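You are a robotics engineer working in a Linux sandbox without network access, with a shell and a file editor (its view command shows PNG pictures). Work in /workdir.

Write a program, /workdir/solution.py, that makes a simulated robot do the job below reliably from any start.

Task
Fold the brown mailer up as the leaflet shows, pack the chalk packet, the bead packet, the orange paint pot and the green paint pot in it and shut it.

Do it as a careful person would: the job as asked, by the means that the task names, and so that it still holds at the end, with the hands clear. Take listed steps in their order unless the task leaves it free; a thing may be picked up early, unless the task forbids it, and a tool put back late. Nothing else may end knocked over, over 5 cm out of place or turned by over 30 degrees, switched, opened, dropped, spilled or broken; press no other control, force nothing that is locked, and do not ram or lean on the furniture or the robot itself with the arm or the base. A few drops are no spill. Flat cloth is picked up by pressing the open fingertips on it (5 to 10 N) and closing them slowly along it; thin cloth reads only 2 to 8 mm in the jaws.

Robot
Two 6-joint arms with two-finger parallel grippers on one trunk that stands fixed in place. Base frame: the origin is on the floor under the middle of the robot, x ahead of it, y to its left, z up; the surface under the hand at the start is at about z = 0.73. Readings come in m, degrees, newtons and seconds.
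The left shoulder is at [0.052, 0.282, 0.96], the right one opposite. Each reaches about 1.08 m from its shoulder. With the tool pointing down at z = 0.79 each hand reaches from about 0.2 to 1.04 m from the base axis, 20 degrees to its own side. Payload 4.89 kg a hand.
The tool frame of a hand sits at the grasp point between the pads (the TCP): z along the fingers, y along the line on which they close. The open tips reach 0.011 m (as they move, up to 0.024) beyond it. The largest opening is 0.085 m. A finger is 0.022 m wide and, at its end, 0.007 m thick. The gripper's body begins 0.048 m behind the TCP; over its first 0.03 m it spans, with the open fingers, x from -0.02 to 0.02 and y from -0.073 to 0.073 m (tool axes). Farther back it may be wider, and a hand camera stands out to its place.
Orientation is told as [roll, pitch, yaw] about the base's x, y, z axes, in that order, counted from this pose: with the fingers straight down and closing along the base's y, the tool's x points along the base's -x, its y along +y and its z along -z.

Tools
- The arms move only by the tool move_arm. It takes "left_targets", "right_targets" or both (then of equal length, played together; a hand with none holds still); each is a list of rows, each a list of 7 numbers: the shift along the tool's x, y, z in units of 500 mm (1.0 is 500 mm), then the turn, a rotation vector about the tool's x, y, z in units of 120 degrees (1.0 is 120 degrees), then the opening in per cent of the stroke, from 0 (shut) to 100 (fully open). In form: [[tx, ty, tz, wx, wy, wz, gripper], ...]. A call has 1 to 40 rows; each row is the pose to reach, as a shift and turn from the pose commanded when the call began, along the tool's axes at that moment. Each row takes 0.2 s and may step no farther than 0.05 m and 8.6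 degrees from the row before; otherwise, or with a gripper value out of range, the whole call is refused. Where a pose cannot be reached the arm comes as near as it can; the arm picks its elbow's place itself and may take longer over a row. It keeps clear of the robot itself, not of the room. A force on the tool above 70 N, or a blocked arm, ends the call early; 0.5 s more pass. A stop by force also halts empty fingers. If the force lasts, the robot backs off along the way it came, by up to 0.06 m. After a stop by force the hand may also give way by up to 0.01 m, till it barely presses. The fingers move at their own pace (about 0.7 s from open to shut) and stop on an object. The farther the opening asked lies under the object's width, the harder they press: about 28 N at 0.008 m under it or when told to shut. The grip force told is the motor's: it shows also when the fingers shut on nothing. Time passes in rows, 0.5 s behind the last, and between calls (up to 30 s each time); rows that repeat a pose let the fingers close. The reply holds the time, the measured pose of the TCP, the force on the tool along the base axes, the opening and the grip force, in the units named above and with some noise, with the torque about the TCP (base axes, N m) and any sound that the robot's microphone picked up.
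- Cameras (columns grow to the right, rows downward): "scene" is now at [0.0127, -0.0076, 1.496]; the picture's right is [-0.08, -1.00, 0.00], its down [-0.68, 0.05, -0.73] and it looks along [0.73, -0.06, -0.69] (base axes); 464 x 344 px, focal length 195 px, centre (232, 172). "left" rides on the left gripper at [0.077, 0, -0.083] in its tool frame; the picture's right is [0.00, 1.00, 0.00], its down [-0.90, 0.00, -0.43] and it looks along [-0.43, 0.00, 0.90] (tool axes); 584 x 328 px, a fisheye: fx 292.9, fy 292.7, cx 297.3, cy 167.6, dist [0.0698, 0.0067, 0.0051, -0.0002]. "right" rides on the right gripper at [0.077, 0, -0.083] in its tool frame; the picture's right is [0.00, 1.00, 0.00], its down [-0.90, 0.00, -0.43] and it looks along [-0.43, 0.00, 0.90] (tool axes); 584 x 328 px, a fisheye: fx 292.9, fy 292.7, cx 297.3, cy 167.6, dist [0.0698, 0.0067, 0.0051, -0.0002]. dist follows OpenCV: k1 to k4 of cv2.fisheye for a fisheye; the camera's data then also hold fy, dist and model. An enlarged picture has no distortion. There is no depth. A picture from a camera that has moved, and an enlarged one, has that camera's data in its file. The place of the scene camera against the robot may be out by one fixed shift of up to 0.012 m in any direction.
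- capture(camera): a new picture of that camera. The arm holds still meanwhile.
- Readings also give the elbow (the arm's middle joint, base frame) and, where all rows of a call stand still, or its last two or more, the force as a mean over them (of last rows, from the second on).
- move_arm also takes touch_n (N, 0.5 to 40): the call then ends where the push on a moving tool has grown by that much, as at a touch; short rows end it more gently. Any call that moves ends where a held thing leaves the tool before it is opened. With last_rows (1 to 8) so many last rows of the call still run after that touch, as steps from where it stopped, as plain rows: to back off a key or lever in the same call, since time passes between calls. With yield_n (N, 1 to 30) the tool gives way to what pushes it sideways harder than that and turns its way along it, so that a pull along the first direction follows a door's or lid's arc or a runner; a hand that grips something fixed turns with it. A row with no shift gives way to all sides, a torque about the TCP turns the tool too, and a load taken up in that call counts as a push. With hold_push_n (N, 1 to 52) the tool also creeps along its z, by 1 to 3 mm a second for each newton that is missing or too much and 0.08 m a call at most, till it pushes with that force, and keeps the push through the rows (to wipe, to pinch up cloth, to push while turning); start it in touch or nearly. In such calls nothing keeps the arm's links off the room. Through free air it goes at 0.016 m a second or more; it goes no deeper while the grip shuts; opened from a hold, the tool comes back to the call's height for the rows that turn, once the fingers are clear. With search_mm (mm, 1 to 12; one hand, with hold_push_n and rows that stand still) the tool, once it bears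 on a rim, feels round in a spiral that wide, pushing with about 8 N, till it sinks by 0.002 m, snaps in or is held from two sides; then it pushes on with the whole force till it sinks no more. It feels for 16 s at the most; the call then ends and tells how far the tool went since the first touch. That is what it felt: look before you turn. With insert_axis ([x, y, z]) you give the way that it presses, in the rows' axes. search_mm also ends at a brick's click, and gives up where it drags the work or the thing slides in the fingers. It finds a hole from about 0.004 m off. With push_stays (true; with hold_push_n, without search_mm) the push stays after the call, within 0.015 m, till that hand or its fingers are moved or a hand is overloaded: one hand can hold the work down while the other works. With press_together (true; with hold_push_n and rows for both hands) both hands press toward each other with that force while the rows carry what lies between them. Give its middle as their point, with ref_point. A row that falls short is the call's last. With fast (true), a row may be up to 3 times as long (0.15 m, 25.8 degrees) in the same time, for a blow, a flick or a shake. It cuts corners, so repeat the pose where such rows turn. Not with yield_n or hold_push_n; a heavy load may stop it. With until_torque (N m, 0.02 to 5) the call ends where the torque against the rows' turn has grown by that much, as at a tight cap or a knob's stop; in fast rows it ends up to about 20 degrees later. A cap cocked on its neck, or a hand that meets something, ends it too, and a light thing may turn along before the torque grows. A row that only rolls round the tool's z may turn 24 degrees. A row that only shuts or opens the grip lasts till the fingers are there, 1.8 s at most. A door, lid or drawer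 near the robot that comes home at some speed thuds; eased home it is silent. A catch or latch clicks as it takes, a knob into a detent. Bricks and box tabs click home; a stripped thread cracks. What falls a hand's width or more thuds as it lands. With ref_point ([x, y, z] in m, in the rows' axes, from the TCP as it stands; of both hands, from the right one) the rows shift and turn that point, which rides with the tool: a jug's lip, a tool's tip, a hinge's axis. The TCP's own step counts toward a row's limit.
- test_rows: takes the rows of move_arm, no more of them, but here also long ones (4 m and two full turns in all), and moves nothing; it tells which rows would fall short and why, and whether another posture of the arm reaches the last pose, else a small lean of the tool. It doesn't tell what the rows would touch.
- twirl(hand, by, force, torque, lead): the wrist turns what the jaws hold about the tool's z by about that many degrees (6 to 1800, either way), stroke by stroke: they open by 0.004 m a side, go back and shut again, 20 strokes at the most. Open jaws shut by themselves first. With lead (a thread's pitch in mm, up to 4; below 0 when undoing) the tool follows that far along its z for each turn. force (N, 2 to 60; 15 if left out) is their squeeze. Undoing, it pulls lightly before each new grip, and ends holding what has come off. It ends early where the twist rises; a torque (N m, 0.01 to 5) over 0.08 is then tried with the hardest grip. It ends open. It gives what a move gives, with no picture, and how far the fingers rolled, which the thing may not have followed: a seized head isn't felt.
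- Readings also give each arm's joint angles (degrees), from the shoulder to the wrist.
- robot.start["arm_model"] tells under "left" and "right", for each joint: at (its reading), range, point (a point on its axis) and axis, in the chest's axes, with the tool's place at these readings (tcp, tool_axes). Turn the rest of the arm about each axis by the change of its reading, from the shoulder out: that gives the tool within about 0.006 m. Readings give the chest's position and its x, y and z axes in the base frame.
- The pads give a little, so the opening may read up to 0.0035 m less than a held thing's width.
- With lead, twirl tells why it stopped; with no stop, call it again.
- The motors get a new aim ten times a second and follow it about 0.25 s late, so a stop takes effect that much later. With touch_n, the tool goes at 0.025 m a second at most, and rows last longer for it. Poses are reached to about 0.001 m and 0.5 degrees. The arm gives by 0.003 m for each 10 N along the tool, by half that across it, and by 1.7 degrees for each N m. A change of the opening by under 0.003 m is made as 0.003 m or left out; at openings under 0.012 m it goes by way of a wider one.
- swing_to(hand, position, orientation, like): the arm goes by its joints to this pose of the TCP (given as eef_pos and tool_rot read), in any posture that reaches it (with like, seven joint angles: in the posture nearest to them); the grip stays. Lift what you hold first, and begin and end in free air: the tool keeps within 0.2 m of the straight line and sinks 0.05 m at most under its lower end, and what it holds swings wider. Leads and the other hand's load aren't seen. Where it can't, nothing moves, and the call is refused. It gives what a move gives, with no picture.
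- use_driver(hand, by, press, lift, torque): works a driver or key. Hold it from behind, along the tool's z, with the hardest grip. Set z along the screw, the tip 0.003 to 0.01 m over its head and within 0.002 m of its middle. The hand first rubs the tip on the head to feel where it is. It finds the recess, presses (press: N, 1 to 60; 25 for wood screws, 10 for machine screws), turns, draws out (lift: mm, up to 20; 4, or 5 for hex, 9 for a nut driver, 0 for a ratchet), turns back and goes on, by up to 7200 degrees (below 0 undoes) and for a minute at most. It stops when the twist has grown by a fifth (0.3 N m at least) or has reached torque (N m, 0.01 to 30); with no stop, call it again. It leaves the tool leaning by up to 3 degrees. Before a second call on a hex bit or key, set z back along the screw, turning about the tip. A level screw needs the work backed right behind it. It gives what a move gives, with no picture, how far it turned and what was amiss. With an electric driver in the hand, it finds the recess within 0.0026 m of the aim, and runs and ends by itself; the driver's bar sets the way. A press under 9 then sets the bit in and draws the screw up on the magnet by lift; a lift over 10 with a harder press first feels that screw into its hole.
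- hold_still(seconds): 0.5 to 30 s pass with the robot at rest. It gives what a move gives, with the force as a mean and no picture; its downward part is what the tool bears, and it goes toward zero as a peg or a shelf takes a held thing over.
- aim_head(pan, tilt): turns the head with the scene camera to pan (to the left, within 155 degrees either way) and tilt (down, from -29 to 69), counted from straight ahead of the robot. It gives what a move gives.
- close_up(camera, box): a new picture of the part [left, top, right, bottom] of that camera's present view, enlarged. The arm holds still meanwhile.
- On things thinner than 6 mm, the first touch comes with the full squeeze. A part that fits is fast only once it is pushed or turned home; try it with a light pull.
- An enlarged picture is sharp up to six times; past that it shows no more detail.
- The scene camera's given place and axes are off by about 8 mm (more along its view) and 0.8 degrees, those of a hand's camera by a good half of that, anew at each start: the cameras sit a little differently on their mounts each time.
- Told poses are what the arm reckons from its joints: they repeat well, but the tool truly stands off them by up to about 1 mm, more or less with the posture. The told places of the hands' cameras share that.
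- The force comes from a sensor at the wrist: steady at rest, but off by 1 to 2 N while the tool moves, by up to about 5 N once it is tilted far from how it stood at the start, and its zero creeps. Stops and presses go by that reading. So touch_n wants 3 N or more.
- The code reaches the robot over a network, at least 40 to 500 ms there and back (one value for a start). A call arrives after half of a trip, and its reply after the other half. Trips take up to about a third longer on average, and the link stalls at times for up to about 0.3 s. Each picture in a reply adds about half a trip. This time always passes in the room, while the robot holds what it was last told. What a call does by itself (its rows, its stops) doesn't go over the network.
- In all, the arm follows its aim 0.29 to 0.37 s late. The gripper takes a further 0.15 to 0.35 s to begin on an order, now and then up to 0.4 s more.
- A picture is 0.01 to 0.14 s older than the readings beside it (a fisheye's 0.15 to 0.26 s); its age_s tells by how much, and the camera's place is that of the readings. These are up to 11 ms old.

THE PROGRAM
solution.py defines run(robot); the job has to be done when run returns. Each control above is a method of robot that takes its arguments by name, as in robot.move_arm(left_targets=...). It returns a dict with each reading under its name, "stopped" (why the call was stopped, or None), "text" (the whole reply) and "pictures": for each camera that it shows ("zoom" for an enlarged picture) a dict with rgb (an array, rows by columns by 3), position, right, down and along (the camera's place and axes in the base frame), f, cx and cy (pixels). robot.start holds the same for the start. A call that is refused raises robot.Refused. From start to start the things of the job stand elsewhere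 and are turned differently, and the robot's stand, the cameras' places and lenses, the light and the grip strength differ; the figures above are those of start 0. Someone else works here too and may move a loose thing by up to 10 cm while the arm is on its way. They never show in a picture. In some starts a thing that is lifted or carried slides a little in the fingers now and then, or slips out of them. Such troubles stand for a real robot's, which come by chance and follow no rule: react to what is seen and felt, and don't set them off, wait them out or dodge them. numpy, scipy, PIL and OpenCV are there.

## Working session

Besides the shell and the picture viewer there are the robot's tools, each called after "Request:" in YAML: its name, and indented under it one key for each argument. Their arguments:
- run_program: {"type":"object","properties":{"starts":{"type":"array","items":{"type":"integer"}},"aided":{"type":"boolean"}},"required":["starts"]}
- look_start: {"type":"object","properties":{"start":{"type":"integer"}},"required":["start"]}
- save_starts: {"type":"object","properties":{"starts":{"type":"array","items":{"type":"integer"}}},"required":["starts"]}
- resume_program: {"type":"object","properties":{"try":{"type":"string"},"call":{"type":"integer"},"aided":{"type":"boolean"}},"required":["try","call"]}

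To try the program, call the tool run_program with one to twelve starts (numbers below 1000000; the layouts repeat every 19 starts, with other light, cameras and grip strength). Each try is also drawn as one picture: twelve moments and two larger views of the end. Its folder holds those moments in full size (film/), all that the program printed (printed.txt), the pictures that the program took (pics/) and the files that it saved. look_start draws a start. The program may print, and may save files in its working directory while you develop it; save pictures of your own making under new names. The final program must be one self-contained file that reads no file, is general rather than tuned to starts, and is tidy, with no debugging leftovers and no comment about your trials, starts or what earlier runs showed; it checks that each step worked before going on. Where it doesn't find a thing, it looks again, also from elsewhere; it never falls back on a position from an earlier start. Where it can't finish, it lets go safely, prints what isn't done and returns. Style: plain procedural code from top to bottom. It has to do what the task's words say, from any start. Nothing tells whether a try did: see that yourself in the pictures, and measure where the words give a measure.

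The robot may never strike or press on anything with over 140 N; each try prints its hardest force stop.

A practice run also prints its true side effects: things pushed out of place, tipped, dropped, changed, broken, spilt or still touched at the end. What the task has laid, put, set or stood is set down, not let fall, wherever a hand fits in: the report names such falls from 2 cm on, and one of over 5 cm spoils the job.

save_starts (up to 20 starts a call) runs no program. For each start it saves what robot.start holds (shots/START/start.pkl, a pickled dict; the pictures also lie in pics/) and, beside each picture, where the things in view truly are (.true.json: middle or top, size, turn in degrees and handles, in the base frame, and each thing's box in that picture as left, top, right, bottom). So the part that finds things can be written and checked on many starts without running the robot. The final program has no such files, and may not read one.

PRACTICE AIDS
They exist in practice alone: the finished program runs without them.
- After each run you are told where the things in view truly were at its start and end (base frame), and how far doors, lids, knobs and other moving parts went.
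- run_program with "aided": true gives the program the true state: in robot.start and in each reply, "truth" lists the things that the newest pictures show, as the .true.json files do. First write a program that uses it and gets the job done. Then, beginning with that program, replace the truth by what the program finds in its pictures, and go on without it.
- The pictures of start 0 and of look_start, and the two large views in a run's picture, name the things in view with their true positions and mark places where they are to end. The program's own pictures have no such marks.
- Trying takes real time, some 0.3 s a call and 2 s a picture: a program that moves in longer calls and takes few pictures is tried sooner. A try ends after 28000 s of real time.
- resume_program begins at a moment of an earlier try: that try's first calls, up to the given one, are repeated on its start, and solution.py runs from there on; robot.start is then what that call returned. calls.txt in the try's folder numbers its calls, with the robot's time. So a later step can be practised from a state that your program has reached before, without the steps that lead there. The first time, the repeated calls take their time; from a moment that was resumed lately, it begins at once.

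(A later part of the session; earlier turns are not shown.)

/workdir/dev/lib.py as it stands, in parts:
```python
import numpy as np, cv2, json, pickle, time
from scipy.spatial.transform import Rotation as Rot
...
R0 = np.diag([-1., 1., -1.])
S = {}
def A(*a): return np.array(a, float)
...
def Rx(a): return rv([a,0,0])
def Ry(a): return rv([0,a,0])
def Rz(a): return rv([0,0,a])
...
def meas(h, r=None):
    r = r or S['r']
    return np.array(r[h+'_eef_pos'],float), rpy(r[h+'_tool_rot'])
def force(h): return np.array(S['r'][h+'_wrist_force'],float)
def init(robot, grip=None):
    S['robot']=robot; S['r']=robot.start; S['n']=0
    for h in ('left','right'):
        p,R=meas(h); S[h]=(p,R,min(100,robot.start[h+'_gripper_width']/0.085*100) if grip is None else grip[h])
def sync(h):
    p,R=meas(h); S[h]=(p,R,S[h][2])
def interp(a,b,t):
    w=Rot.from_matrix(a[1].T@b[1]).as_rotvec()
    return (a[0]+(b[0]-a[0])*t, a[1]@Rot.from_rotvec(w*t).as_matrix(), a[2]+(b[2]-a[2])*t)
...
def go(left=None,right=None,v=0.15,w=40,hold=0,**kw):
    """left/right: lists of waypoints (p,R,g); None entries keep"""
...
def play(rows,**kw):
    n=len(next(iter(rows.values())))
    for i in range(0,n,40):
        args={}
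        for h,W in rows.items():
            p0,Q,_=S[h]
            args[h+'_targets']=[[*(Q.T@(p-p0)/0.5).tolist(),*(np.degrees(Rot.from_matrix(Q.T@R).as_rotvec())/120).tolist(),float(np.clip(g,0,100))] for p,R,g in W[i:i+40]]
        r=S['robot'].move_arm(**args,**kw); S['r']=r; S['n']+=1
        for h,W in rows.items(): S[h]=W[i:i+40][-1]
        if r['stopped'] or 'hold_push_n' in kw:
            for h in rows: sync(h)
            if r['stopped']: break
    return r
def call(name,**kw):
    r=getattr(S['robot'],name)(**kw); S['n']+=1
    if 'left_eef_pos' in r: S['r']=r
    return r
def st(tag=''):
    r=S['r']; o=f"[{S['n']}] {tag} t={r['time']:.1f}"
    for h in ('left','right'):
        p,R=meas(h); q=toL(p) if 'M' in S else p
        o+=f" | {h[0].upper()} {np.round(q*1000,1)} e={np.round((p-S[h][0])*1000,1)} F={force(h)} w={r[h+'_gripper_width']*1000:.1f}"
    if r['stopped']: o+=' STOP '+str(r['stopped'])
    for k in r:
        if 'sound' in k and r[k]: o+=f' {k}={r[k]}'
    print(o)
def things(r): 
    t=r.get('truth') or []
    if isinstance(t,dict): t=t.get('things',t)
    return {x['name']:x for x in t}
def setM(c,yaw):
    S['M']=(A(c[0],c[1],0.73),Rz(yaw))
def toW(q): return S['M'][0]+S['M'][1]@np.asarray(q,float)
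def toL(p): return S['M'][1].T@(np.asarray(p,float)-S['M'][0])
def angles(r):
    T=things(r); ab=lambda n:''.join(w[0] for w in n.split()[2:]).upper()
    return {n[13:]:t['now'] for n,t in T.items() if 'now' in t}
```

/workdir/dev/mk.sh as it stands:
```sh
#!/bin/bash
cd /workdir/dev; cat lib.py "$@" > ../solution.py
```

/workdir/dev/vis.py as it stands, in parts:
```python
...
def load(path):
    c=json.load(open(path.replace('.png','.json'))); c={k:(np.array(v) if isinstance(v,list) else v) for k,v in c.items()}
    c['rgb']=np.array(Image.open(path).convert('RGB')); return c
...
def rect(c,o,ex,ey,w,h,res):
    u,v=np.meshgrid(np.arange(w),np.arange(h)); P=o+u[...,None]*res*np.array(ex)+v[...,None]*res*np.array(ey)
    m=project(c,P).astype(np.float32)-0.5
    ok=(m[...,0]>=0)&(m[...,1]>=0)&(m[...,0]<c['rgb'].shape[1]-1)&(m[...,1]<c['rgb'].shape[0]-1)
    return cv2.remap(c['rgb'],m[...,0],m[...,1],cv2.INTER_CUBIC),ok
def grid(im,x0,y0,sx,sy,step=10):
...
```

View /tmp/a.png

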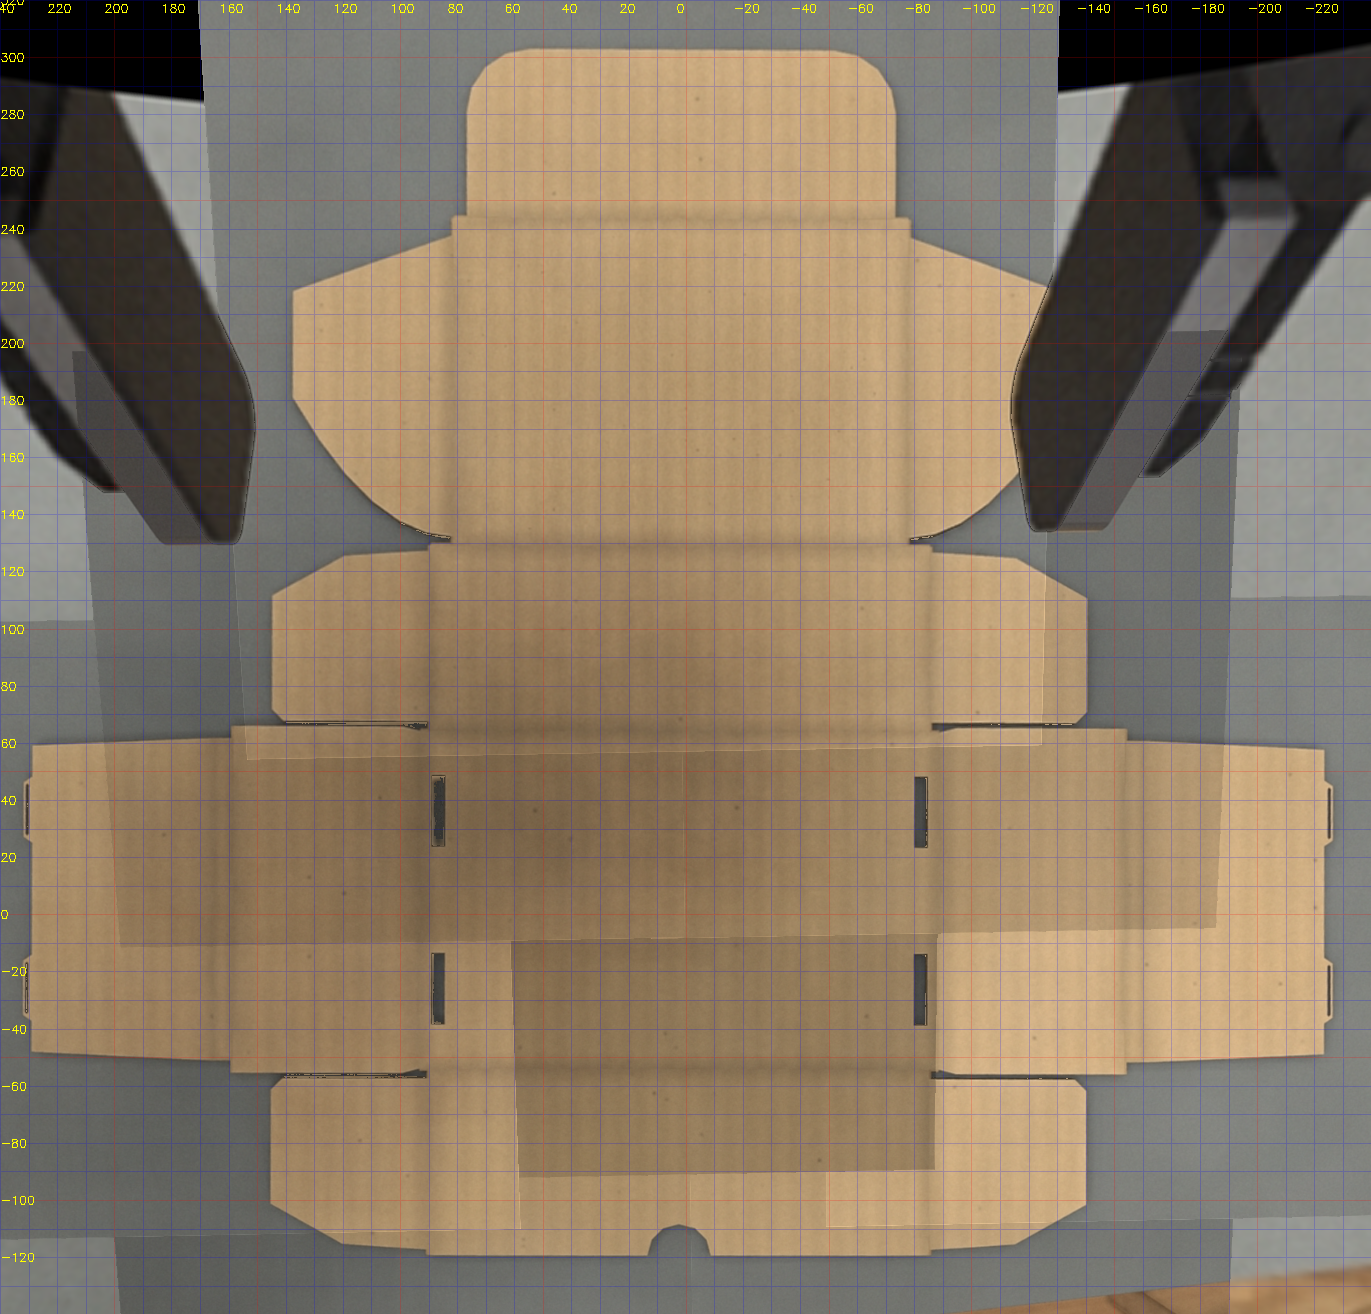

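View /tmp/b.png

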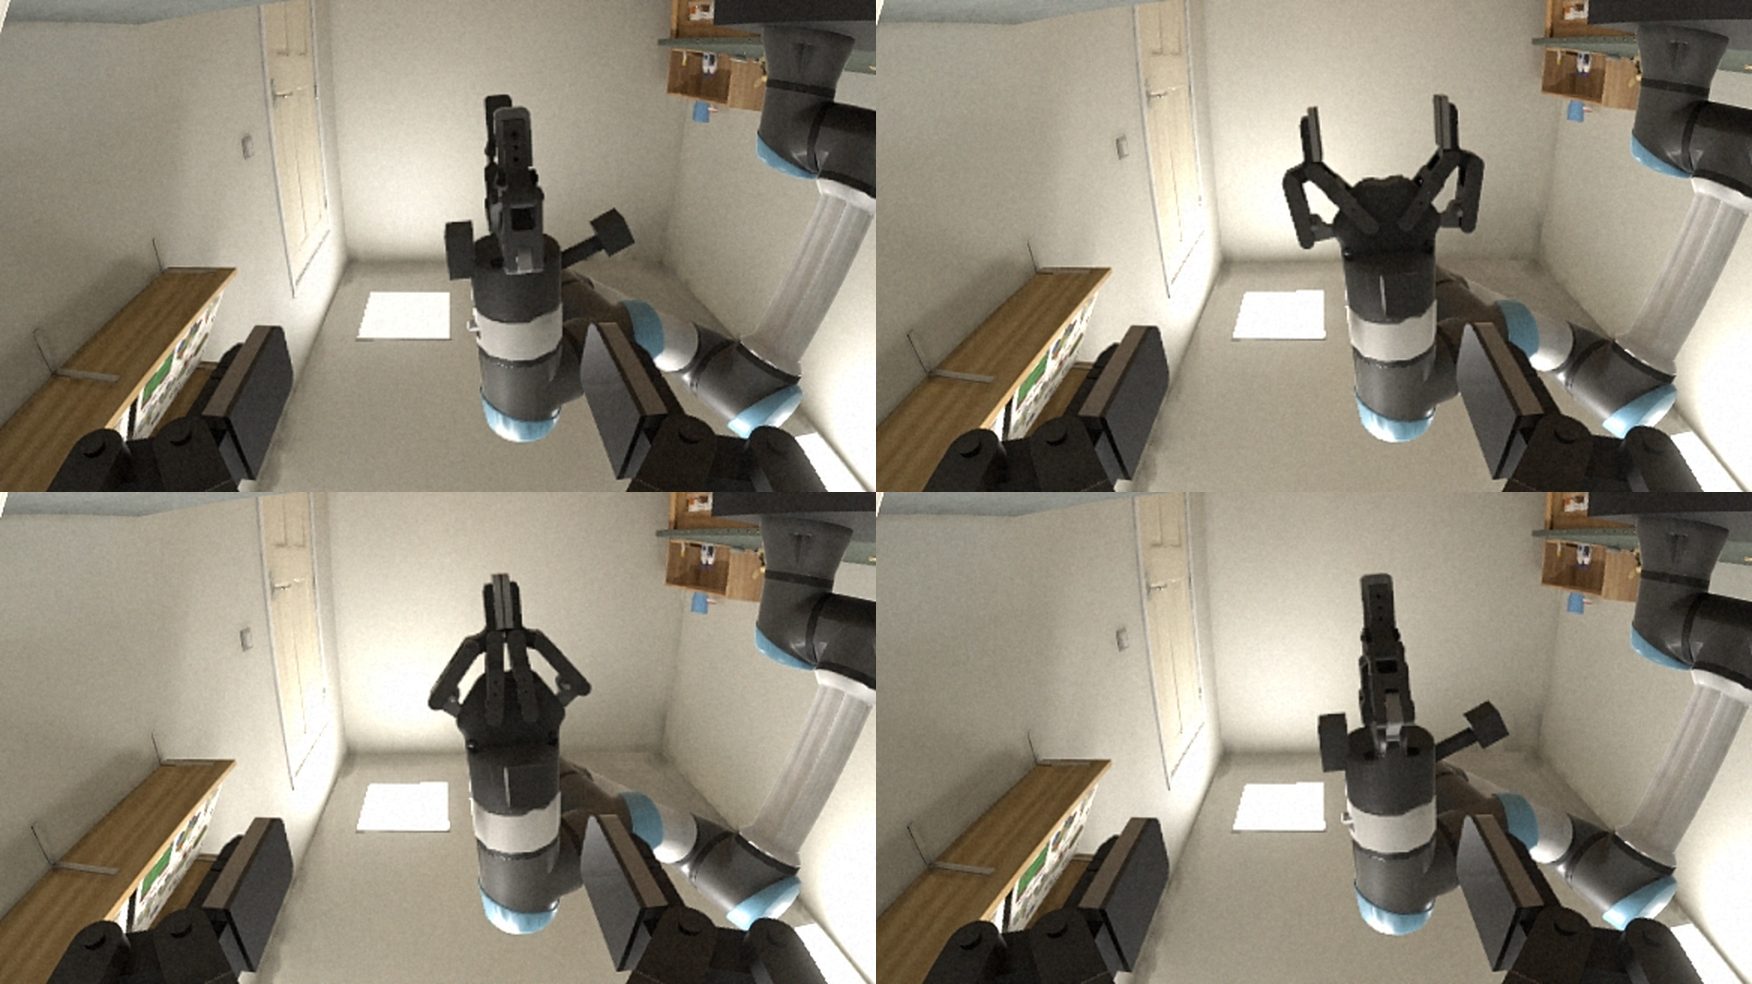

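```bash
cd /workdir/dev; python3 - <<'E'
s=open('lib.py').read()
s=s.replace("""        if r['stopped'] or 'hold_push_n' in kw:
            for h in rows: sync(h)
            if r['stopped']: break""","""        odd={k:v for k,v in r.items() if not k.startswith(('left_','right_','chest','head','truth','pictures','text','time','stopped')) and 'allow a turn' not in k}
        if odd: print('   !!',odd)
        for h in rows:
            if r['stopped'] or 'hold_push_n' in kw or any(k.startswith(h+' hand out') for k in odd): sync(h)
        if r['stopped']: break""")
s=s[:s.index('def angles')]+'''
AB={'front wall':'F','back wall':'B','lid':'Lid','left front ear':'lfe','right front ear':'rfe','left back ear':'lbe','right back ear':'rbe','left outer wall':'LO','left wall top':'LT','left inner wall':'LI','right outer wall':'RO','right wall top':'RT','right inner wall':'RI','left lid wing':'lw','right lid wing':'rw'}
def angles(r=None):
    T=things(r or S['r']); o=' '.join(f"{AB.get(n[13:],n[13:])}={t['now']:.0f}" for n,t in sorted(T.items()) if 'now' in t)
    if 'brown mailer' in T:
        m=T['brown mailer']; o+=f" @{np.round(toL(m['centre'])*1000)} y{m['yaw']} t{m['tilt']}"
    return o
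def L(x,y,z): return toW(A(x,y,z)/1000)
def LR(R): return S['M'][1]@R@R0
def snap(cam='scene',tag=''):
    r=call('capture',camera=cam); print('    pic',cam,tag,angles(r)); return r
def zoom(c=None,half=0.2,tag=''):
    cam=S.get('scene') or S['robot'].start['pictures'].get('scene')
    d=(L(20,0,50) if c is None else c)-cam['position']; z=d@cam['along']
    u=cam['cx']+cam['f']*(d@cam['right'])/z; v=cam['cy']+cam['f']*(d@cam['down'])/z; k=cam['f']*half/z
    r=call('close_up',camera='scene',box=[int(u-k),int(v-k*.74),int(u+k),int(v+k*.74)]); print('    zoom',tag,angles(r)); return r
'''
open('lib.py','w').write(s)
E
cat > e2.py <<'E'
def run(robot):
    init(robot)
    T=things(robot.start); m=T['brown mailer']; setM(m['centre'],m['yaw']+90)
    RL=LR(Rz(-90)); RR=LR(np.eye(3))
    go(left=(L(0,60,60),RL,0),right=(L(0,-245,60),RR,0)); st(); print(angles())
    go(left=(L(0,60,15),None,0),touch_n=5); st('touchL')
    go(right=(L(0,-245,15),None,0),touch_n=4); st('touchR')
    call('hold_still',seconds=0.5); st()
    zl=toL(meas('left')[0])[2]*1000; zr=toL(meas('right')[0])[2]*1000
    go(left=(L(0,60,zl-2),None,0),right=(L(0,-245,zr+1),None,0),hold=2); st()
    go(right=(L(0,-225,zr+1),None,0),touch_n=4); st('edge')
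    y=toL(meas('right')[0])[1]*1000
    for a in (10,20,30,45,60):
        W=[]
        for b in np.linspace(a-10,a,4)[1:]:
            W.append((L(0,y+66*(1-np.cos(np.radians(b))),zr+1+66*np.sin(np.radians(b))),None,0))
        go(right=W,v=0.03,hold=2); st(f'a{a}'); zoom(L(0,-120,30),0.17)
    go(right=(L(0,y-30,zr+60),None,0)); st(); zoom(L(0,-120,30),0.17)
    call('hold_still',seconds=10); print(angles()); zoom(L(0,-120,30),0.17)
E
./mk.sh e2.py
```

```text
(no output)
```

Request:
run_program:
  starts: [17]
  aided: true

```text
start 17: the program ran to its end; ended at 36 s after 20 calls; force stops 0; side effects: kit is still touched; picture: runs/004_start17/film.png
truly, at the start (base frame, m): brown mailer middle [0.696, 0.162, 0.731], turned -93.0 degrees; chalk packet middle [0.723, -0.224, 0.744], turned 45.0 degrees; brown mailer inside top [0.7, 0.162, 0.733], turned -93.0 degrees; bead packet middle [0.774, -0.173, 0.745], turned 45.0 degrees; orange paint pot middle [0.799, -0.299, 0.746], turned 45.0 degrees; green paint pot middle [0.85, -0.249, 0.746], turned 45.0 degrees; brown mailer front wall middle [0.605, 0.167, 0.731], turned to 0.0 degrees (shut 90.0, open 0.0); brown mailer left front ear middle [0.613, 0.281, 0.731], turned to -0.0 degrees (shut 90.0, open 0.0); brown mailer right front ear middle [0.599, 0.054, 0.731], turned to -0.0 degrees (shut 90.0, open 0.0); brown mailer left outer wall middle [0.704, 0.285, 0.731], turned to -0.0 degrees (shut 90.0, open 0.0); brown mailer left wall top middle [0.706, 0.321, 0.731], turned to 0.0 degrees (shut 90.0, open 0.0); brown mailer right outer wall middle [0.689, 0.039, 0.731], turned to -0.0 degrees (shut 90.0, open 0.0); brown mailer left inner wall middle [0.708, 0.356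, 0.731], turned to 0.0 degrees (shut 90.0, open 0.0); brown mailer back wall middle [0.788, 0.156, 0.731], turned to -0.0 degrees (shut 90.0, open 0.0); brown mailer right wall top middle [0.687, 0.003, 0.731], turned to 0.0 degrees (shut 90.0, open 0.0); brown mailer left back ear middle [0.793, 0.27, 0.731], turned to 0.0 degrees (shut 90.0, open 0.0)
truly, at the end (base frame, m): brown mailer middle [0.696, 0.161, 0.731], turned -93.0 degrees; chalk packet middle [0.723, -0.224, 0.744], turned 45.0 degrees; brown mailer inside top [0.7, 0.161, 0.733], turned -93.0 degrees; bead packet middle [0.774, -0.173, 0.745], turned 45.0 degrees; orange paint pot middle [0.799, -0.299, 0.746], turned 45.0 degrees; green paint pot middle [0.85, -0.249, 0.746], turned 45.0 degrees; brown mailer left outer wall middle [0.704, 0.284, 0.731], turned to 0.0 degrees (shut 90.0, open 0.0); brown mailer left wall top middle [0.706, 0.32, 0.732], turned to -0.0 degrees (shut 90.0, open 0.0); brown mailer right inner wall middle [0.684, -0.033, 0.732], turned to 0.0 degrees (shut 90.0, open 0.0); brown mailer left front ear middle [0.613, 0.28, 0.732], turned to 0.0 degrees (shut 90.0, open 0.0); brown mailer left back ear middle [0.793, 0.269, 0.732], turned to 0.0 degrees (shut 90.0, open 0.0); brown mailer front wall middle [0.605, 0.166, 0.732], turned to 0.0 degrees (shut 90.0, open 0.0); brown mailer back wall middle [0.788, 0.155, 0.731], turned to -0.0 degrees (shut 90.0, open 0.0); brown mailer right wall top middle [0.687, 0.002, 0.732], turned to -0.0 degrees (shut 90.0, open 0.0); brown mailer left inner wall middle [0.708, 0.355, 0.732], turned to -0.0 degrees (shut 90.0, open 0.0); brown mailer right outer wall middle [0.689, 0.038, 0.732], turned to 0.0 degrees (shut 90.0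, open 0.0)
truly, parts that move: brown mailer front wall turns from 90 (shut) to 0 (open) degrees: 0 at the start, 0 to 0 on the way, 0 at the end; brown mailer left front ear turns from 90 (shut) to 0 (open) degrees: -0 at the start, -0 to -0 on the way, 0 at the end; brown mailer right front ear turns from 90 (shut) to 0 (open) degrees: -0 at the start, -0 to -0 on the way, -0 at the end; brown mailer left outer wall turns from 90 (shut) to 0 (open) degrees: -0 at the start, -0 to -0 on the way, 0 at the end; brown mailer left wall top turns from 90 (shut) to 0 (open) degrees: 0 at the start, 0 to 0 on the way, -0 at the end; brown mailer right outer wall turns from 90 (shut) to 0 (open) degrees: -0 at the start, -0 to -0 on the way, 0 at the end; brown mailer left inner wall turns from 90 (shut) to 0 (open) degrees: 0 at the start, 0 to 0 on the way, -0 at the end; brown mailer back wall turns from 90 (shut) to 0 (open) degrees: -0 at the start, -0 to -0 on the way, -0 at the end
 | L [-0.1 59.8 26.6] e=[-0.1  0.   0. ] F=[0.1 0.4 0. ] w=0.0 | R [  -0.4 -244.8   23.9] e=[0. 0. 0.] F=[0.1 0.2 0.9] w=0.0 STOP stopped in row 2 (right hand): the force on the tool changed by as much as was asked; the commanded pose now lies on the row's line, as far along as the tool got
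[4]  t=9.4 | L [-0.1 59.8 26.6] e=[-0.1  0.   0. ] F=[-0.3  0.6  0. ] w=0.0 | R [  -0.4 -244.8   23.9] e=[0. 0. 0.] F=[0.2 0.1 0.4] w=0.0
[5]  t=10.8 | L [-0.1 59.8 26.5] e=[-0.1 -0.2  1.9] F=[-1.2  0.6  4. ] w=0.0 | R [  -0.2 -245.    25.2] e=[-0.2 -0.   0.3] F=[-0.3 -0.1  0.5] w=0.0
[6] edge t=12.5 | L [-0.2 59.9 26.6] e=[-0.2 -0.1  2. ] F=[-1.   0.1  1.5] w=0.0 | R [   0.2 -229.3   26.4] e=[0. 0. 0.] F=[0.  1.8 3.2] w=0.0 STOP stopped in row 1 (right hand): the force on the tool changed by as much as was asked; the commanded pose now lies on the row's line, as far along as the tool got
[7] a10 t=14.3 | L [-0.1 59.8 26.6] e=[-0.1 -0.2  2. ] F=[ 0.   0.1 -0.1] w=0.0 | R [  -0.1 -229.    34.8] e=[-0.2 -0.7 -1.6] F=[0.  0.1 0.3] w=0.0
    zoom  B=-0 F=0 lbe=0 lfe=0 LI=-0 LO=0 LT=-0 RI=-0 RO=0 RT=-0 @[ 0. -1.  1.] y-93.0 t0
[9] a20 t=16.4 | L [-0.1 59.8 26.6] e=[-0.1 -0.2  2. ] F=[ 0.1  0.2 -0.1] w=0.0 | R [   0.2 -226.2   45.8] e=[ 0.2 -0.9 -1.7] F=[-0.3  0.2 -0.2] w=0.0
    zoom  B=-0 F=0 lbe=0 lfe=0 LI=-0 LO=0 LT=-0 RI=-0 RO=0 RT=-0 @[ 0. -1.  1.] y-93.0 t0
[11] a30 t=18.4 | L [-0.1 59.8 26.6] e=[-0.1 -0.2  2. ] F=[ 0.   0.1 -0.1] w=0.0 | R [   0.2 -221.3   56.2] e=[ 0.1 -0.8 -1.7] F=[-0.2 -0.2 -0.6] w=0.0
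    zoom  B=-0 F=0 lbe=0 lfe=0 LI=-0 LO=0 LT=-0 RI=-0 RO=0 RT=-0 @[ 0. -1.  1.] y-93.0 t0
[13] a45 t=20.7 | L [-0.1 59.8 26.6] e=[-0.1 -0.2  2. ] F=[ 0.  -0.3 -0.2] w=0.0 | R [   0.4 -211.4   69.8] e=[ 0.3 -1.4 -1.8] F=[-0.1 -0.4 -0.2] w=0.0
    zoom  B=-0 F=0 lbe=0 lfe=0 LI=-0 LO=0 LT=-0 RI=-0 RO=0 RT=-0 @[ 0. -1.  1.] y-93.0 t0
[15] a60 t=22.9 | L [-0.1 59.8 26.6] e=[-0.1 -0.2  2. ] F=[ 0.2  0.1 -0.2] w=0.0 | R [   0.1 -197.4   80.6] e=[ 0.1 -1.1 -1.5] F=[-0.4  0.2 -0.2] w=0.0
    zoom  B=-0 F=0 lbe=0 lfe=0 LI=-0 LO=0 LT=-0 RI=-0 RO=0 RT=-0 @[ 0. -1.  1.] y-93.0 t0
[17]  t=24.6 | L [-0.1 59.8 26.6] e=[-0.1 -0.2  2. ] F=[ 0.   0.3 -0.2] w=0.0 | R [  -0.5 -260.2   82.8] e=[-0.5 -0.9 -1.1] F=[-0.5 -0.3  0. ] w=0.0
    zoom  B=-0 F=0 lbe=0 lfe=0 LI=-0 LO=0 LT=-0 RI=-0 RO=0 RT=-0 @[ 0. -1.  1.] y-93.0 t0
B=-0 F=0 lbe=0 lfe=0 LI=-0 LO=0 LT=-0 RI=0 RO=0 RT=-0 @[ 0. -1.  1.] y-93.0 t0
    zoom  B=-0 F=0 lbe=0 lfe=0 LI=-0 LO=0 LT=-0 RI=0 RO=0 RT=-0 @[ 0. -1.  1.] y-93.0 t0
```

```bash
cd /workdir/dev; python3 - <<'E'
s=open('lib.py').read()
s=s.replace("""            if r['stopped'] or 'hold_push_n' in kw or any(k.startswith(h+' hand out') for k in odd): sync(h)
""","""            if 'hold_push_n' in kw or any(k.startswith(h+' hand out') for k in odd): sync(h)
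            elif r['stopped']:
                m=re.search(r'row (\\d+)',r['stopped'])
                if m and 'line' in r['stopped']:
                    k=int(m.group(1)); W=[S0[h]]+rows[h][i:i+40]; a,b=W[k-1],W[k]; d=b[0]-a[0]
                    t=float((meas(h)[0]-a[0])@d/max(d@d,1e-12)); S[h]=interp(a,b,min(t,1.))
                else: sync(h)
""").replace("        args={}\n","        args={}; S0=dict(S)\n").replace("import numpy as np,","import re, numpy as np,")
s=s.replace("o+=' STOP '+str(r['stopped'])","o+=' STOP '+str(r['stopped'])[:70]")
open('lib.py','w').write(s)
E
cat > e3.py <<'E'
def run(robot):
    init(robot)
    P=A(0.65,0.1,0.95)
    # right camera looks along +y at the TCP of the left hand
    Rr=Rx(90)@Rz(90)@R0@Ry(25.5)
    cam=P+A(0,-0.26,0.03); 
    go(left=(P,Rz(90)@R0,0),right=(cam-Rr@A(0.077,0,-0.083),Rr,100),hold=3); st()
    out=[]
    for R,g in ((Rz(90)@R0,0),(Rz(90)@R0,50),(Rz(90)@R0,100),(R0,0)):
        go(left=(None,R,g),hold=5)
        c=call('capture',camera='right')['pictures']['right']
        z=call('close_up',camera='right',box=[247,105,347,161])['pictures']['zoom']
        z2=call('close_up',camera='right',box=[170,100,420,260])['pictures']['zoom']
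        out.append((meas('left'),c,z,z2))
    pickle.dump(out,open('grip.pkl','wb'))
E
./mk.sh e3.py
```

```text
(no output)
```

Request:
run_program:
  starts: [0]

```text
start 0: the program ran to its end; ended at 20 s after 17 calls; force stops 0; side effects: none; picture: runs/005_start0/film.png
truly, at the start (base frame, m): brown mailer middle [0.772, 0.201, 0.731], turned -97.0 degrees; chalk packet middle [0.897, -0.291, 0.744], turned 149.0 degrees; brown mailer inside top [0.776, 0.2, 0.733], turned -97.0 degrees; bead packet middle [0.836, -0.254, 0.745], turned 149.0 degrees; orange paint pot middle [0.952, -0.199, 0.746], turned 149.0 degrees; green paint pot middle [0.891, -0.162, 0.746], turned 149.0 degrees; brown mailer front wall middle [0.681, 0.211, 0.731], turned to 0.0 degrees (shut 90.0, open 0.0); brown mailer left front ear middle [0.695, 0.324, 0.731], turned to -0.0 degrees (shut 90.0, open 0.0); brown mailer left outer wall middle [0.786, 0.323, 0.731], turned to -0.0 degrees (shut 90.0, open 0.0); brown mailer right front ear middle [0.669, 0.098, 0.731], turned to -0.0 degrees (shut 90.0, open 0.0); goods tray middle [0.885, -0.242, 0.736], turned 149.0 degrees; brown mailer left wall top middle [0.79, 0.359, 0.731], turned to 0.0 degrees (shut 90.0, open 0.0); brown mailer left inner wall middle [0.794, 0.394, 0.731], turned to 0.0 degrees (shut 90.0, open 0.0); brown mailer right outer wall middle [0.757, 0.078, 0.731], turned to -0.0 degrees (shut 90.0, open 0.0); brown mailer back wall middle [0.863, 0.19, 0.731], turned to -0.0 degrees (shut 90.0, open 0.0); brown mailer left back ear middle [0.874, 0.303, 0.731], turned to 0.0 degrees (shut 90.0, open 0.0)
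truly, at the end (base frame, m): brown mailer middle [0.772, 0.201, 0.731], turned -97.0 degrees; chalk packet middle [0.897, -0.291, 0.744], turned 149.0 degrees; brown mailer inside top [0.776, 0.2, 0.733], turned -97.0 degrees; bead packet middle [0.836, -0.254, 0.745], turned 149.0 degrees; orange paint pot middle [0.952, -0.199, 0.746], turned 149.0 degrees; green paint pot middle [0.891, -0.162, 0.746], turned 149.0 degrees; brown mailer right front ear middle [0.669, 0.098, 0.731], turned to -0.0 degrees (shut 90.0, open 0.0); brown mailer right outer wall middle [0.757, 0.078, 0.731], turned to -0.0 degrees (shut 90.0, open 0.0); brown mailer front wall middle [0.681, 0.211, 0.731], turned to 0.0 degrees (shut 90.0, open 0.0); brown mailer right wall top middle [0.753, 0.042, 0.731], turned to 0.0 degrees (shut 90.0, open 0.0); brown mailer right inner wall middle [0.749, 0.007, 0.731], turned to 0.0 degrees (shut 90.0, open 0.0); brown mailer right back ear middle [0.848, 0.077, 0.731], turned to 0.0 degrees (shut 90.0, open 0.0); brown mailer left front ear middle [0.695, 0.324, 0.731], turned to -0.0 degrees (shut 90.0, open 0.0); brown mailer back wall middle [0.863, 0.19, 0.731], turned to -0.0 degrees (shut 90.0, open 0.0); brown mailer left outer wall middle [0.786, 0.323, 0.731], turned to -0.0 degrees (shut 90.0, open 0.0); brown mailer right lid wing middle [0.94, 0.077, 0.731], turned to 0.0 degrees (shut 90.0, open 0.0)
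truly, parts that move: brown mailer front wall turns from 90 (shut) to 0 (open) degrees: 0 at the start, 0 to 0 on the way, 0 at the end; brown mailer left front ear turns from 90 (shut) to 0 (open) degrees: -0 at the start, -0 to -0 on the way, -0 at the end; brown mailer left outer wall turns from 90 (shut) to 0 (open) degrees: -0 at the start, -0 to -0 on the way, -0 at the end; brown mailer right front ear turns from 90 (shut) to 0 (open) degrees: -0 at the start, -0 to -0 on the way, -0 at the end; brown mailer left wall top turns from 90 (shut) to 0 (open) degrees: 0 at the start, 0 to 0 on the way, 0 at the end; brown mailer left inner wall turns from 90 (shut) to 0 (open) degrees: 0 at the start, 0 to 0 on the way, 0 at the end; brown mailer right outer wall turns from 90 (shut) to 0 (open) degrees: -0 at the start, -0 to -0 on the way, -0 at the end; brown mailer back wall turns from 90 (shut) to 0 (open) degrees: -0 at the start, -0 to -0 on the way, -0 at the end
[1]  t=4.2 | L [650.3  99.9 949.8] e=[ 0.3 -0.1 -0.2] F=[1.  0.2 0.3] w=0.0 | R [ 650.7  -52.4 1013.9] e=[ 0.7 -0.5  0.1] F=[ 0.2 -4.  -0.2] w=85.1
```

```bash
cd /workdir/dev; python3 - <<'E'
from vis import *
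import pickle
out=pickle.load(open('../runs/005_start0/grip.pkl','rb'))
ims=[];tips=[]
for (p,R),c,z,z2 in out:
    res=0.00045; o=p+np.array([-0.105,0,0.27]); W,H=int(.21/res),int(.31/res)
    im,_=rect(c,o,[1,0,0],[0,0,-1],W,H,res); a,ok=rect(z2,o,[1,0,0],[0,0,-1],W,H,res); im[ok]=a[ok]
    im=(255*(im/255.)**0.6).astype(np.uint8)
    ims.append(grid(im,-105,270,.45,-.45))
    res=0.00015; o=p+np.array([-0.035,0,0.03]); W,H=int(.07/res),int(.065/res)
    im,_=rect(z2,o,[1,0,0],[0,0,-1],W,H,res); a,ok=rect(z,o,[1,0,0],[0,0,-1],W,H,res); im[ok]=a[ok]
    im=(255*(im/255.)**0.6).astype(np.uint8)
    tips.append(grid(im,-35,30,.15,-.15,5))
M=np.vstack([np.hstack([i[:,:466] for i in ims]),np.hstack([i[:,:466] for i in tips])]); Image.fromarray(M).save('/tmp/a.png')
E
```

```text
(no output)
```

View /tmp/a.png

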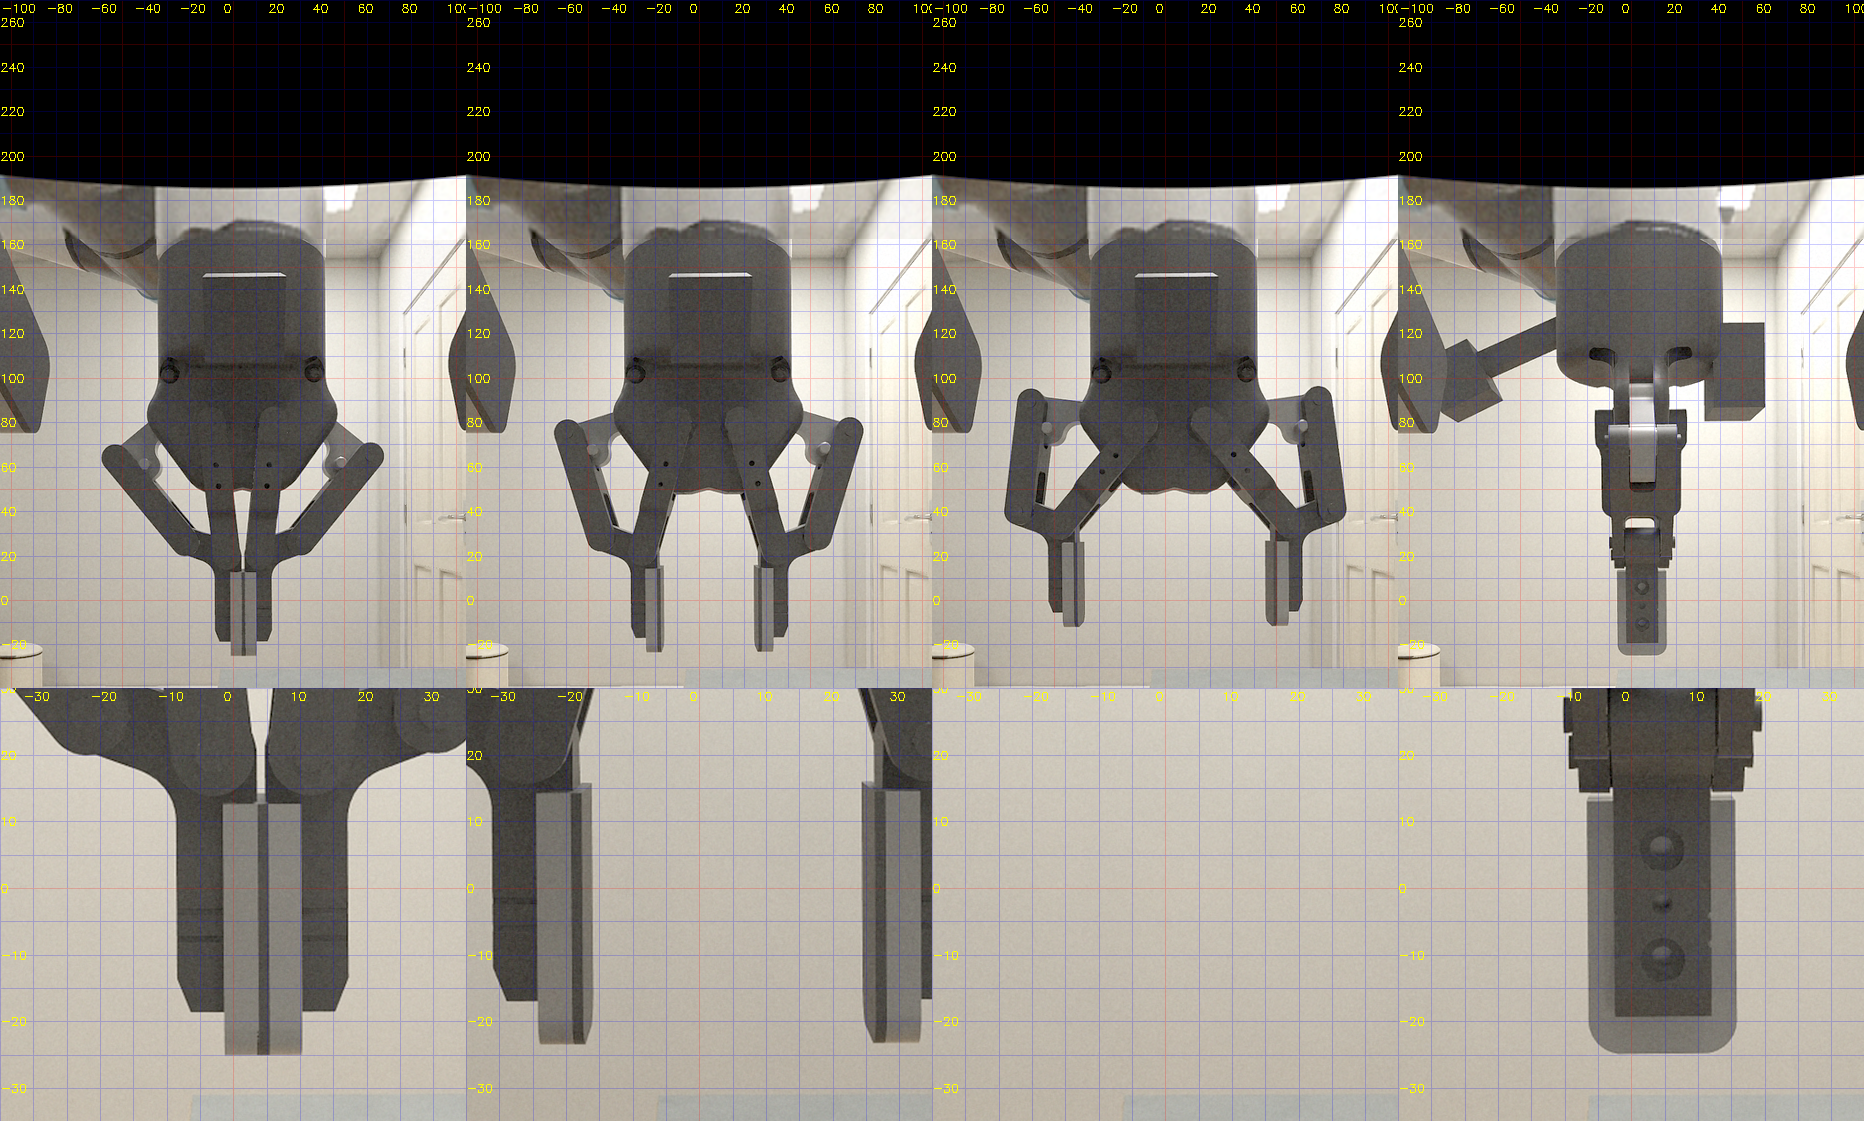

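```bash
cd /workdir/dev; cat > e2.py <<'E'
def run(robot):
    init(robot)
    T=things(robot.start); m=T['brown mailer']; setM(m['centre'],m['yaw']+90)
    RL=LR(Rz(-90)); RR=LR(np.eye(3))
    go(left=(L(0,60,35),RL,0),right=(L(0,-240,35),RR,0)); st(); print(angles())
    go(right=(L(0,-240,15),None,0),touch_n=4); st('touchR')
    zr=toL(meas('right')[0])[2]*1000
    go(right=(L(0,-240,zr+0.2),None,0),hold=2); st()
    go(left=(L(0,60,15),None,0),touch_n=5); st('touchL')
    go(left=(None,None,0),hold=8,hold_push_n=15,push_stays=True); st('push')
    for y in np.arange(-235,-229.9,0.5):
        go(right=(L(0,y,zr+.2),None,0),hold=2); st(f'y{y}')
        if force('right')[1]<-3: break
    for a in (10,20,30,45,60):
        W=[]
        for b in np.linspace(a-10,a,4)[1:]:
            W.append((L(0,y+66*(1-np.cos(np.radians(b))),zr+.2+66*np.sin(np.radians(b))),None,0))
        go(right=W,v=0.03,hold=2); st(f'a{a}'); print(angles())
    zoom(L(0,-120,30),0.17)
    go(right=(L(0,y-30,zr+60),None,0)); st(); zoom(L(0,-120,30),0.17)
    call('hold_still',seconds=10); print(angles())
E
./mk.sh e2.py
```

```text
(no output)
```

Request:
run_program:
  starts: [17]
  aided: true

```text
start 17: the program ran to its end; ended at 48 s after 25 calls; force stops 0; side effects: kit is still touched; picture: runs/006_start17/film.png
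truly, at the start (base frame, m): brown mailer middle [0.696, 0.162, 0.731], turned -93.0 degrees; chalk packet middle [0.723, -0.224, 0.744], turned 45.0 degrees; brown mailer inside top [0.7, 0.162, 0.733], turned -93.0 degrees; bead packet middle [0.774, -0.173, 0.745], turned 45.0 degrees; orange paint pot middle [0.799, -0.299, 0.746], turned 45.0 degrees; green paint pot middle [0.85, -0.249, 0.746], turned 45.0 degrees; brown mailer front wall middle [0.605, 0.167, 0.731], turned to 0.0 degrees (shut 90.0, open 0.0); brown mailer left front ear middle [0.613, 0.281, 0.731], turned to -0.0 degrees (shut 90.0, open 0.0); brown mailer right front ear middle [0.599, 0.054, 0.731], turned to -0.0 degrees (shut 90.0, open 0.0); brown mailer left outer wall middle [0.704, 0.285, 0.731], turned to -0.0 degrees (shut 90.0, open 0.0); brown mailer left wall top middle [0.706, 0.321, 0.731], turned to 0.0 degrees (shut 90.0, open 0.0); brown mailer right outer wall middle [0.689, 0.039, 0.731], turned to -0.0 degrees (shut 90.0, open 0.0); brown mailer left inner wall middle [0.708, 0.356, 0.731], turned to 0.0 degrees (shut 90.0, open 0.0); brown mailer back wall middle [0.788, 0.156, 0.731], turned to -0.0 degrees (shut 90.0, open 0.0); brown mailer right wall top middle [0.687, 0.003, 0.731], turned to 0.0 degrees (shut 90.0, open 0.0); brown mailer left back ear middle [0.793, 0.27, 0.731], turned to 0.0 degrees (shut 90.0, open 0.0)
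truly, at the end (base frame, m): brown mailer middle [0.697, 0.162, 0.731], turned -94.0 degrees; chalk packet middle [0.723, -0.224, 0.744], turned 45.0 degrees; brown mailer inside top [0.701, 0.162, 0.733], turned -94.0 degrees; bead packet middle [0.774, -0.173, 0.745], turned 45.0 degrees; orange paint pot middle [0.799, -0.299, 0.746], turned 45.0 degrees; green paint pot middle [0.85, -0.249, 0.746], turned 45.0 degrees; brown mailer left outer wall middle [0.704, 0.285, 0.731], turned to 0.0 degrees (shut 90.0, open 0.0); brown mailer left wall top middle [0.707, 0.321, 0.732], turned to -0.0 degrees (shut 90.0, open 0.0); brown mailer right inner wall middle [0.685, -0.032, 0.732], turned to 0.0 degrees (shut 90.0, open 0.0); brown mailer left front ear middle [0.614, 0.281, 0.732], turned to 0.0 degrees (shut 90.0, open 0.0); brown mailer left back ear middle [0.794, 0.27, 0.732], turned to 0.0 degrees (shut 90.0, open 0.0); brown mailer front wall middle [0.606, 0.167, 0.731], turned to 0.0 degrees (shut 90.0, open 0.0); brown mailer back wall middle [0.788, 0.156, 0.731], turned to 0.0 degrees (shut 90.0, open 0.0); brown mailer right wall top middle [0.687, 0.003, 0.732], turned to -0.0 degrees (shut 90.0, open 0.0); brown mailer left inner wall middle [0.709, 0.356, 0.732], turned to -0.0 degrees (shut 90.0, open 0.0); brown mailer right outer wall middle [0.689, 0.039, 0.731], turned to -0.0 degrees (shut 90.0, open 0.0)
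truly, parts that move: brown mailer front wall turns from 90 (shut) to 0 (open) degrees: 0 at the start, 0 to 0 on the way, 0 at the end; brown mailer left front ear turns from 90 (shut) to 0 (open) degrees: -0 at the start, -0 to -0 on the way, 0 at the end; brown mailer right front ear turns from 90 (shut) to 0 (open) degrees: -0 at the start, -0 to -0 on the way, -0 at the end; brown mailer left outer wall turns from 90 (shut) to 0 (open) degrees: -0 at the start, -0 to -0 on the way, 0 at the end; brown mailer left wall top turns from 90 (shut) to 0 (open) degrees: 0 at the start, 0 to 0 on the way, -0 at the end; brown mailer right outer wall turns from 90 (shut) to 0 (open) degrees: -0 at the start, -0 to -0 on the way, -0 at the end; brown mailer left inner wall turns from 90 (shut) to 0 (open) degrees: 0 at the start, 0 to 0 on the way, -0 at the end; brown mailer back wall turns from 90 (shut) to 0 (open) degrees: -0 at the start, -0 to -0 on the way, 0 at the end
1.1 -233.    24.5] e=[-1.1  0.1  0.4] F=[ 0.1 -0.1 -0.5] w=0.0
[11] y-232.5 t=18.9 | L [ 0.4 59.3 26.4] e=[0.2 0.  0. ] F=[-3.5  0.4 15.5] w=0.0 | R [  -0.6 -232.5   24.3] e=[-0.6  0.1  0.2] F=[-0.4 -0.2 -0.1] w=0.0
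[12] y-232.0 t=20.3 | L [ 0.4 59.3 26.4] e=[0.2 0.  0. ] F=[-3.7  0.6 15.5] w=0.0 | R [  -0.6 -232.5   24.2] e=[-0.7 -0.4  0.1] F=[-0.4 -0.2 -0.2] w=0.0
[13] y-231.5 t=21.7 | L [ 0.4 59.3 26.5] e=[0.2 0.  0.1] F=[-3.5  0.4 15.5] w=0.0 | R [  -0.8 -231.7   25. ] e=[-0.8 -0.1  0.9] F=[-0.1 -0.6  0.4] w=0.0
[14] y-231.0 t=23.1 | L [ 0.4 59.3 26.5] e=[0.2 0.  0.1] F=[-3.3  0.3 15.2] w=0.0 | R [  -0.9 -231.1   25.3] e=[-0.9 -0.   1.2] F=[-0.6 -1.8  2.7] w=0.0
[15] y-230.5 t=24.5 | L [ 0.5 59.3 26.5] e=[0.3 0.  0.1] F=[-3.3  0.3 15.6] w=0.0 | R [  -0.9 -231.1   25.3] e=[-0.9 -0.5  1.2] F=[-0.4 -2.   2.5] w=0.0
[16] y-230.0 t=25.9 | L [ 0.5 59.3 26.5] e=[0.3 0.  0.1] F=[-3.4  0.5 15.3] w=0.0 | R [  -0.6 -230.5   26.1] e=[-0.7 -0.5  2. ] F=[-0.8 -2.2  3.3] w=0.0
[17] a10 t=27.8 | L [ 0.5 59.3 26.5] e=[0.3 0.  0.1] F=[-3.2  0.4 15.2] w=0.0 | R [  -0.7 -229.    35.5] e=[-0.7  0.1 -0.1] F=[-0.6 -0.4  0.1] w=0.0
B=0 F=0 lbe=0 lfe=0 LI=-0 LO=0 LT=-0 RI=-0 RO=0 RT=-0 @[1. 0. 1.] y-94.0 t0
[18] a20 t=29.6 | L [ 0.5 59.3 26.5] e=[0.3 0.  0.1] F=[-3.2  0.3 15.3] w=0.0 | R [  -1.1 -226.3   46.8] e=[-1.1 -0.2  0.1] F=[-0.6 -0.1  0.2] w=0.0
B=0 F=0 lbe=0 lfe=0 LI=-0 LO=0 LT=-0 RI=-0 RO=0 RT=-0 @[1. 0. 1.] y-94.0 t0
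[19] a30 t=31.4 | L [ 0.6 59.3 26.5] e=[0.4 0.  0.1] F=[-3.4  0.3 15.1] w=0.0 | R [  -1.1 -221.4   57.3] e=[-1.1 -0.1  0.2] F=[-0.6  0.  -0.1] w=0.0
B=0 F=0 lbe=0 lfe=0 LI=-0 LO=0 LT=-0 RI=-0 RO=0 RT=-0 @[1. 0. 1.] y-94.0 t0
[20] a45 t=33.3 | L [ 0.6 59.3 26.5] e=[0.4 0.  0.1] F=[-3.1  0.3 15.2] w=0.0 | R [  -0.8 -210.3   70.8] e=[-0.8  0.4  0. ] F=[-0.2 -0.3  0. ] w=0.0
B=0 F=0 lbe=0 lfe=0 LI=-0 LO=0 LT=-0 RI=-0 RO=0 RT=-0 @[1. 0. 1.] y-94.0 t0
[21] a60 t=35.4 | L [ 0.6 59.3 26.5] e=[0.4 0.  0.1] F=[-3.2  0.5 15.3] w=0.0 | R [  -1.3 -196.3   80.9] e=[-1.3  0.7 -0.4] F=[ 0.  -0.3  0.1] w=0.0
B=0 F=0 lbe=0 lfe=0 LI=-0 LO=0 LT=-0 RI=-0 RO=0 RT=-0 @[1. 0. 1.] y-94.0 t0
    zoom  B=0 F=0 lbe=0 lfe=0 LI=-0 LO=0 LT=-0 RI=-0 RO=0 RT=-0 @[1. 0. 1.] y-94.0 t0
[23]  t=37.1 | L [ 0.6 59.3 26.5] e=[0.4 0.  0.1] F=[-3.2  1.3 15.3] w=0.0 | R [  -1.2 -259.4   84. ] e=[-1.2  0.6  0.1] F=[-0.7 -0.1  0.4] w=0.0
    zoom  B=0 F=0 lbe=0 lfe=0 LI=-0 LO=0 LT=-0 RI=-0 RO=0 RT=-0 @[1. 0. 1.] y-94.0 t0
B=0 F=0 lbe=0 lfe=0 LI=-0 LO=0 LT=-0 RI=0 RO=-0 RT=-0 @[1. 0. 1.] y-94.0 t0
```

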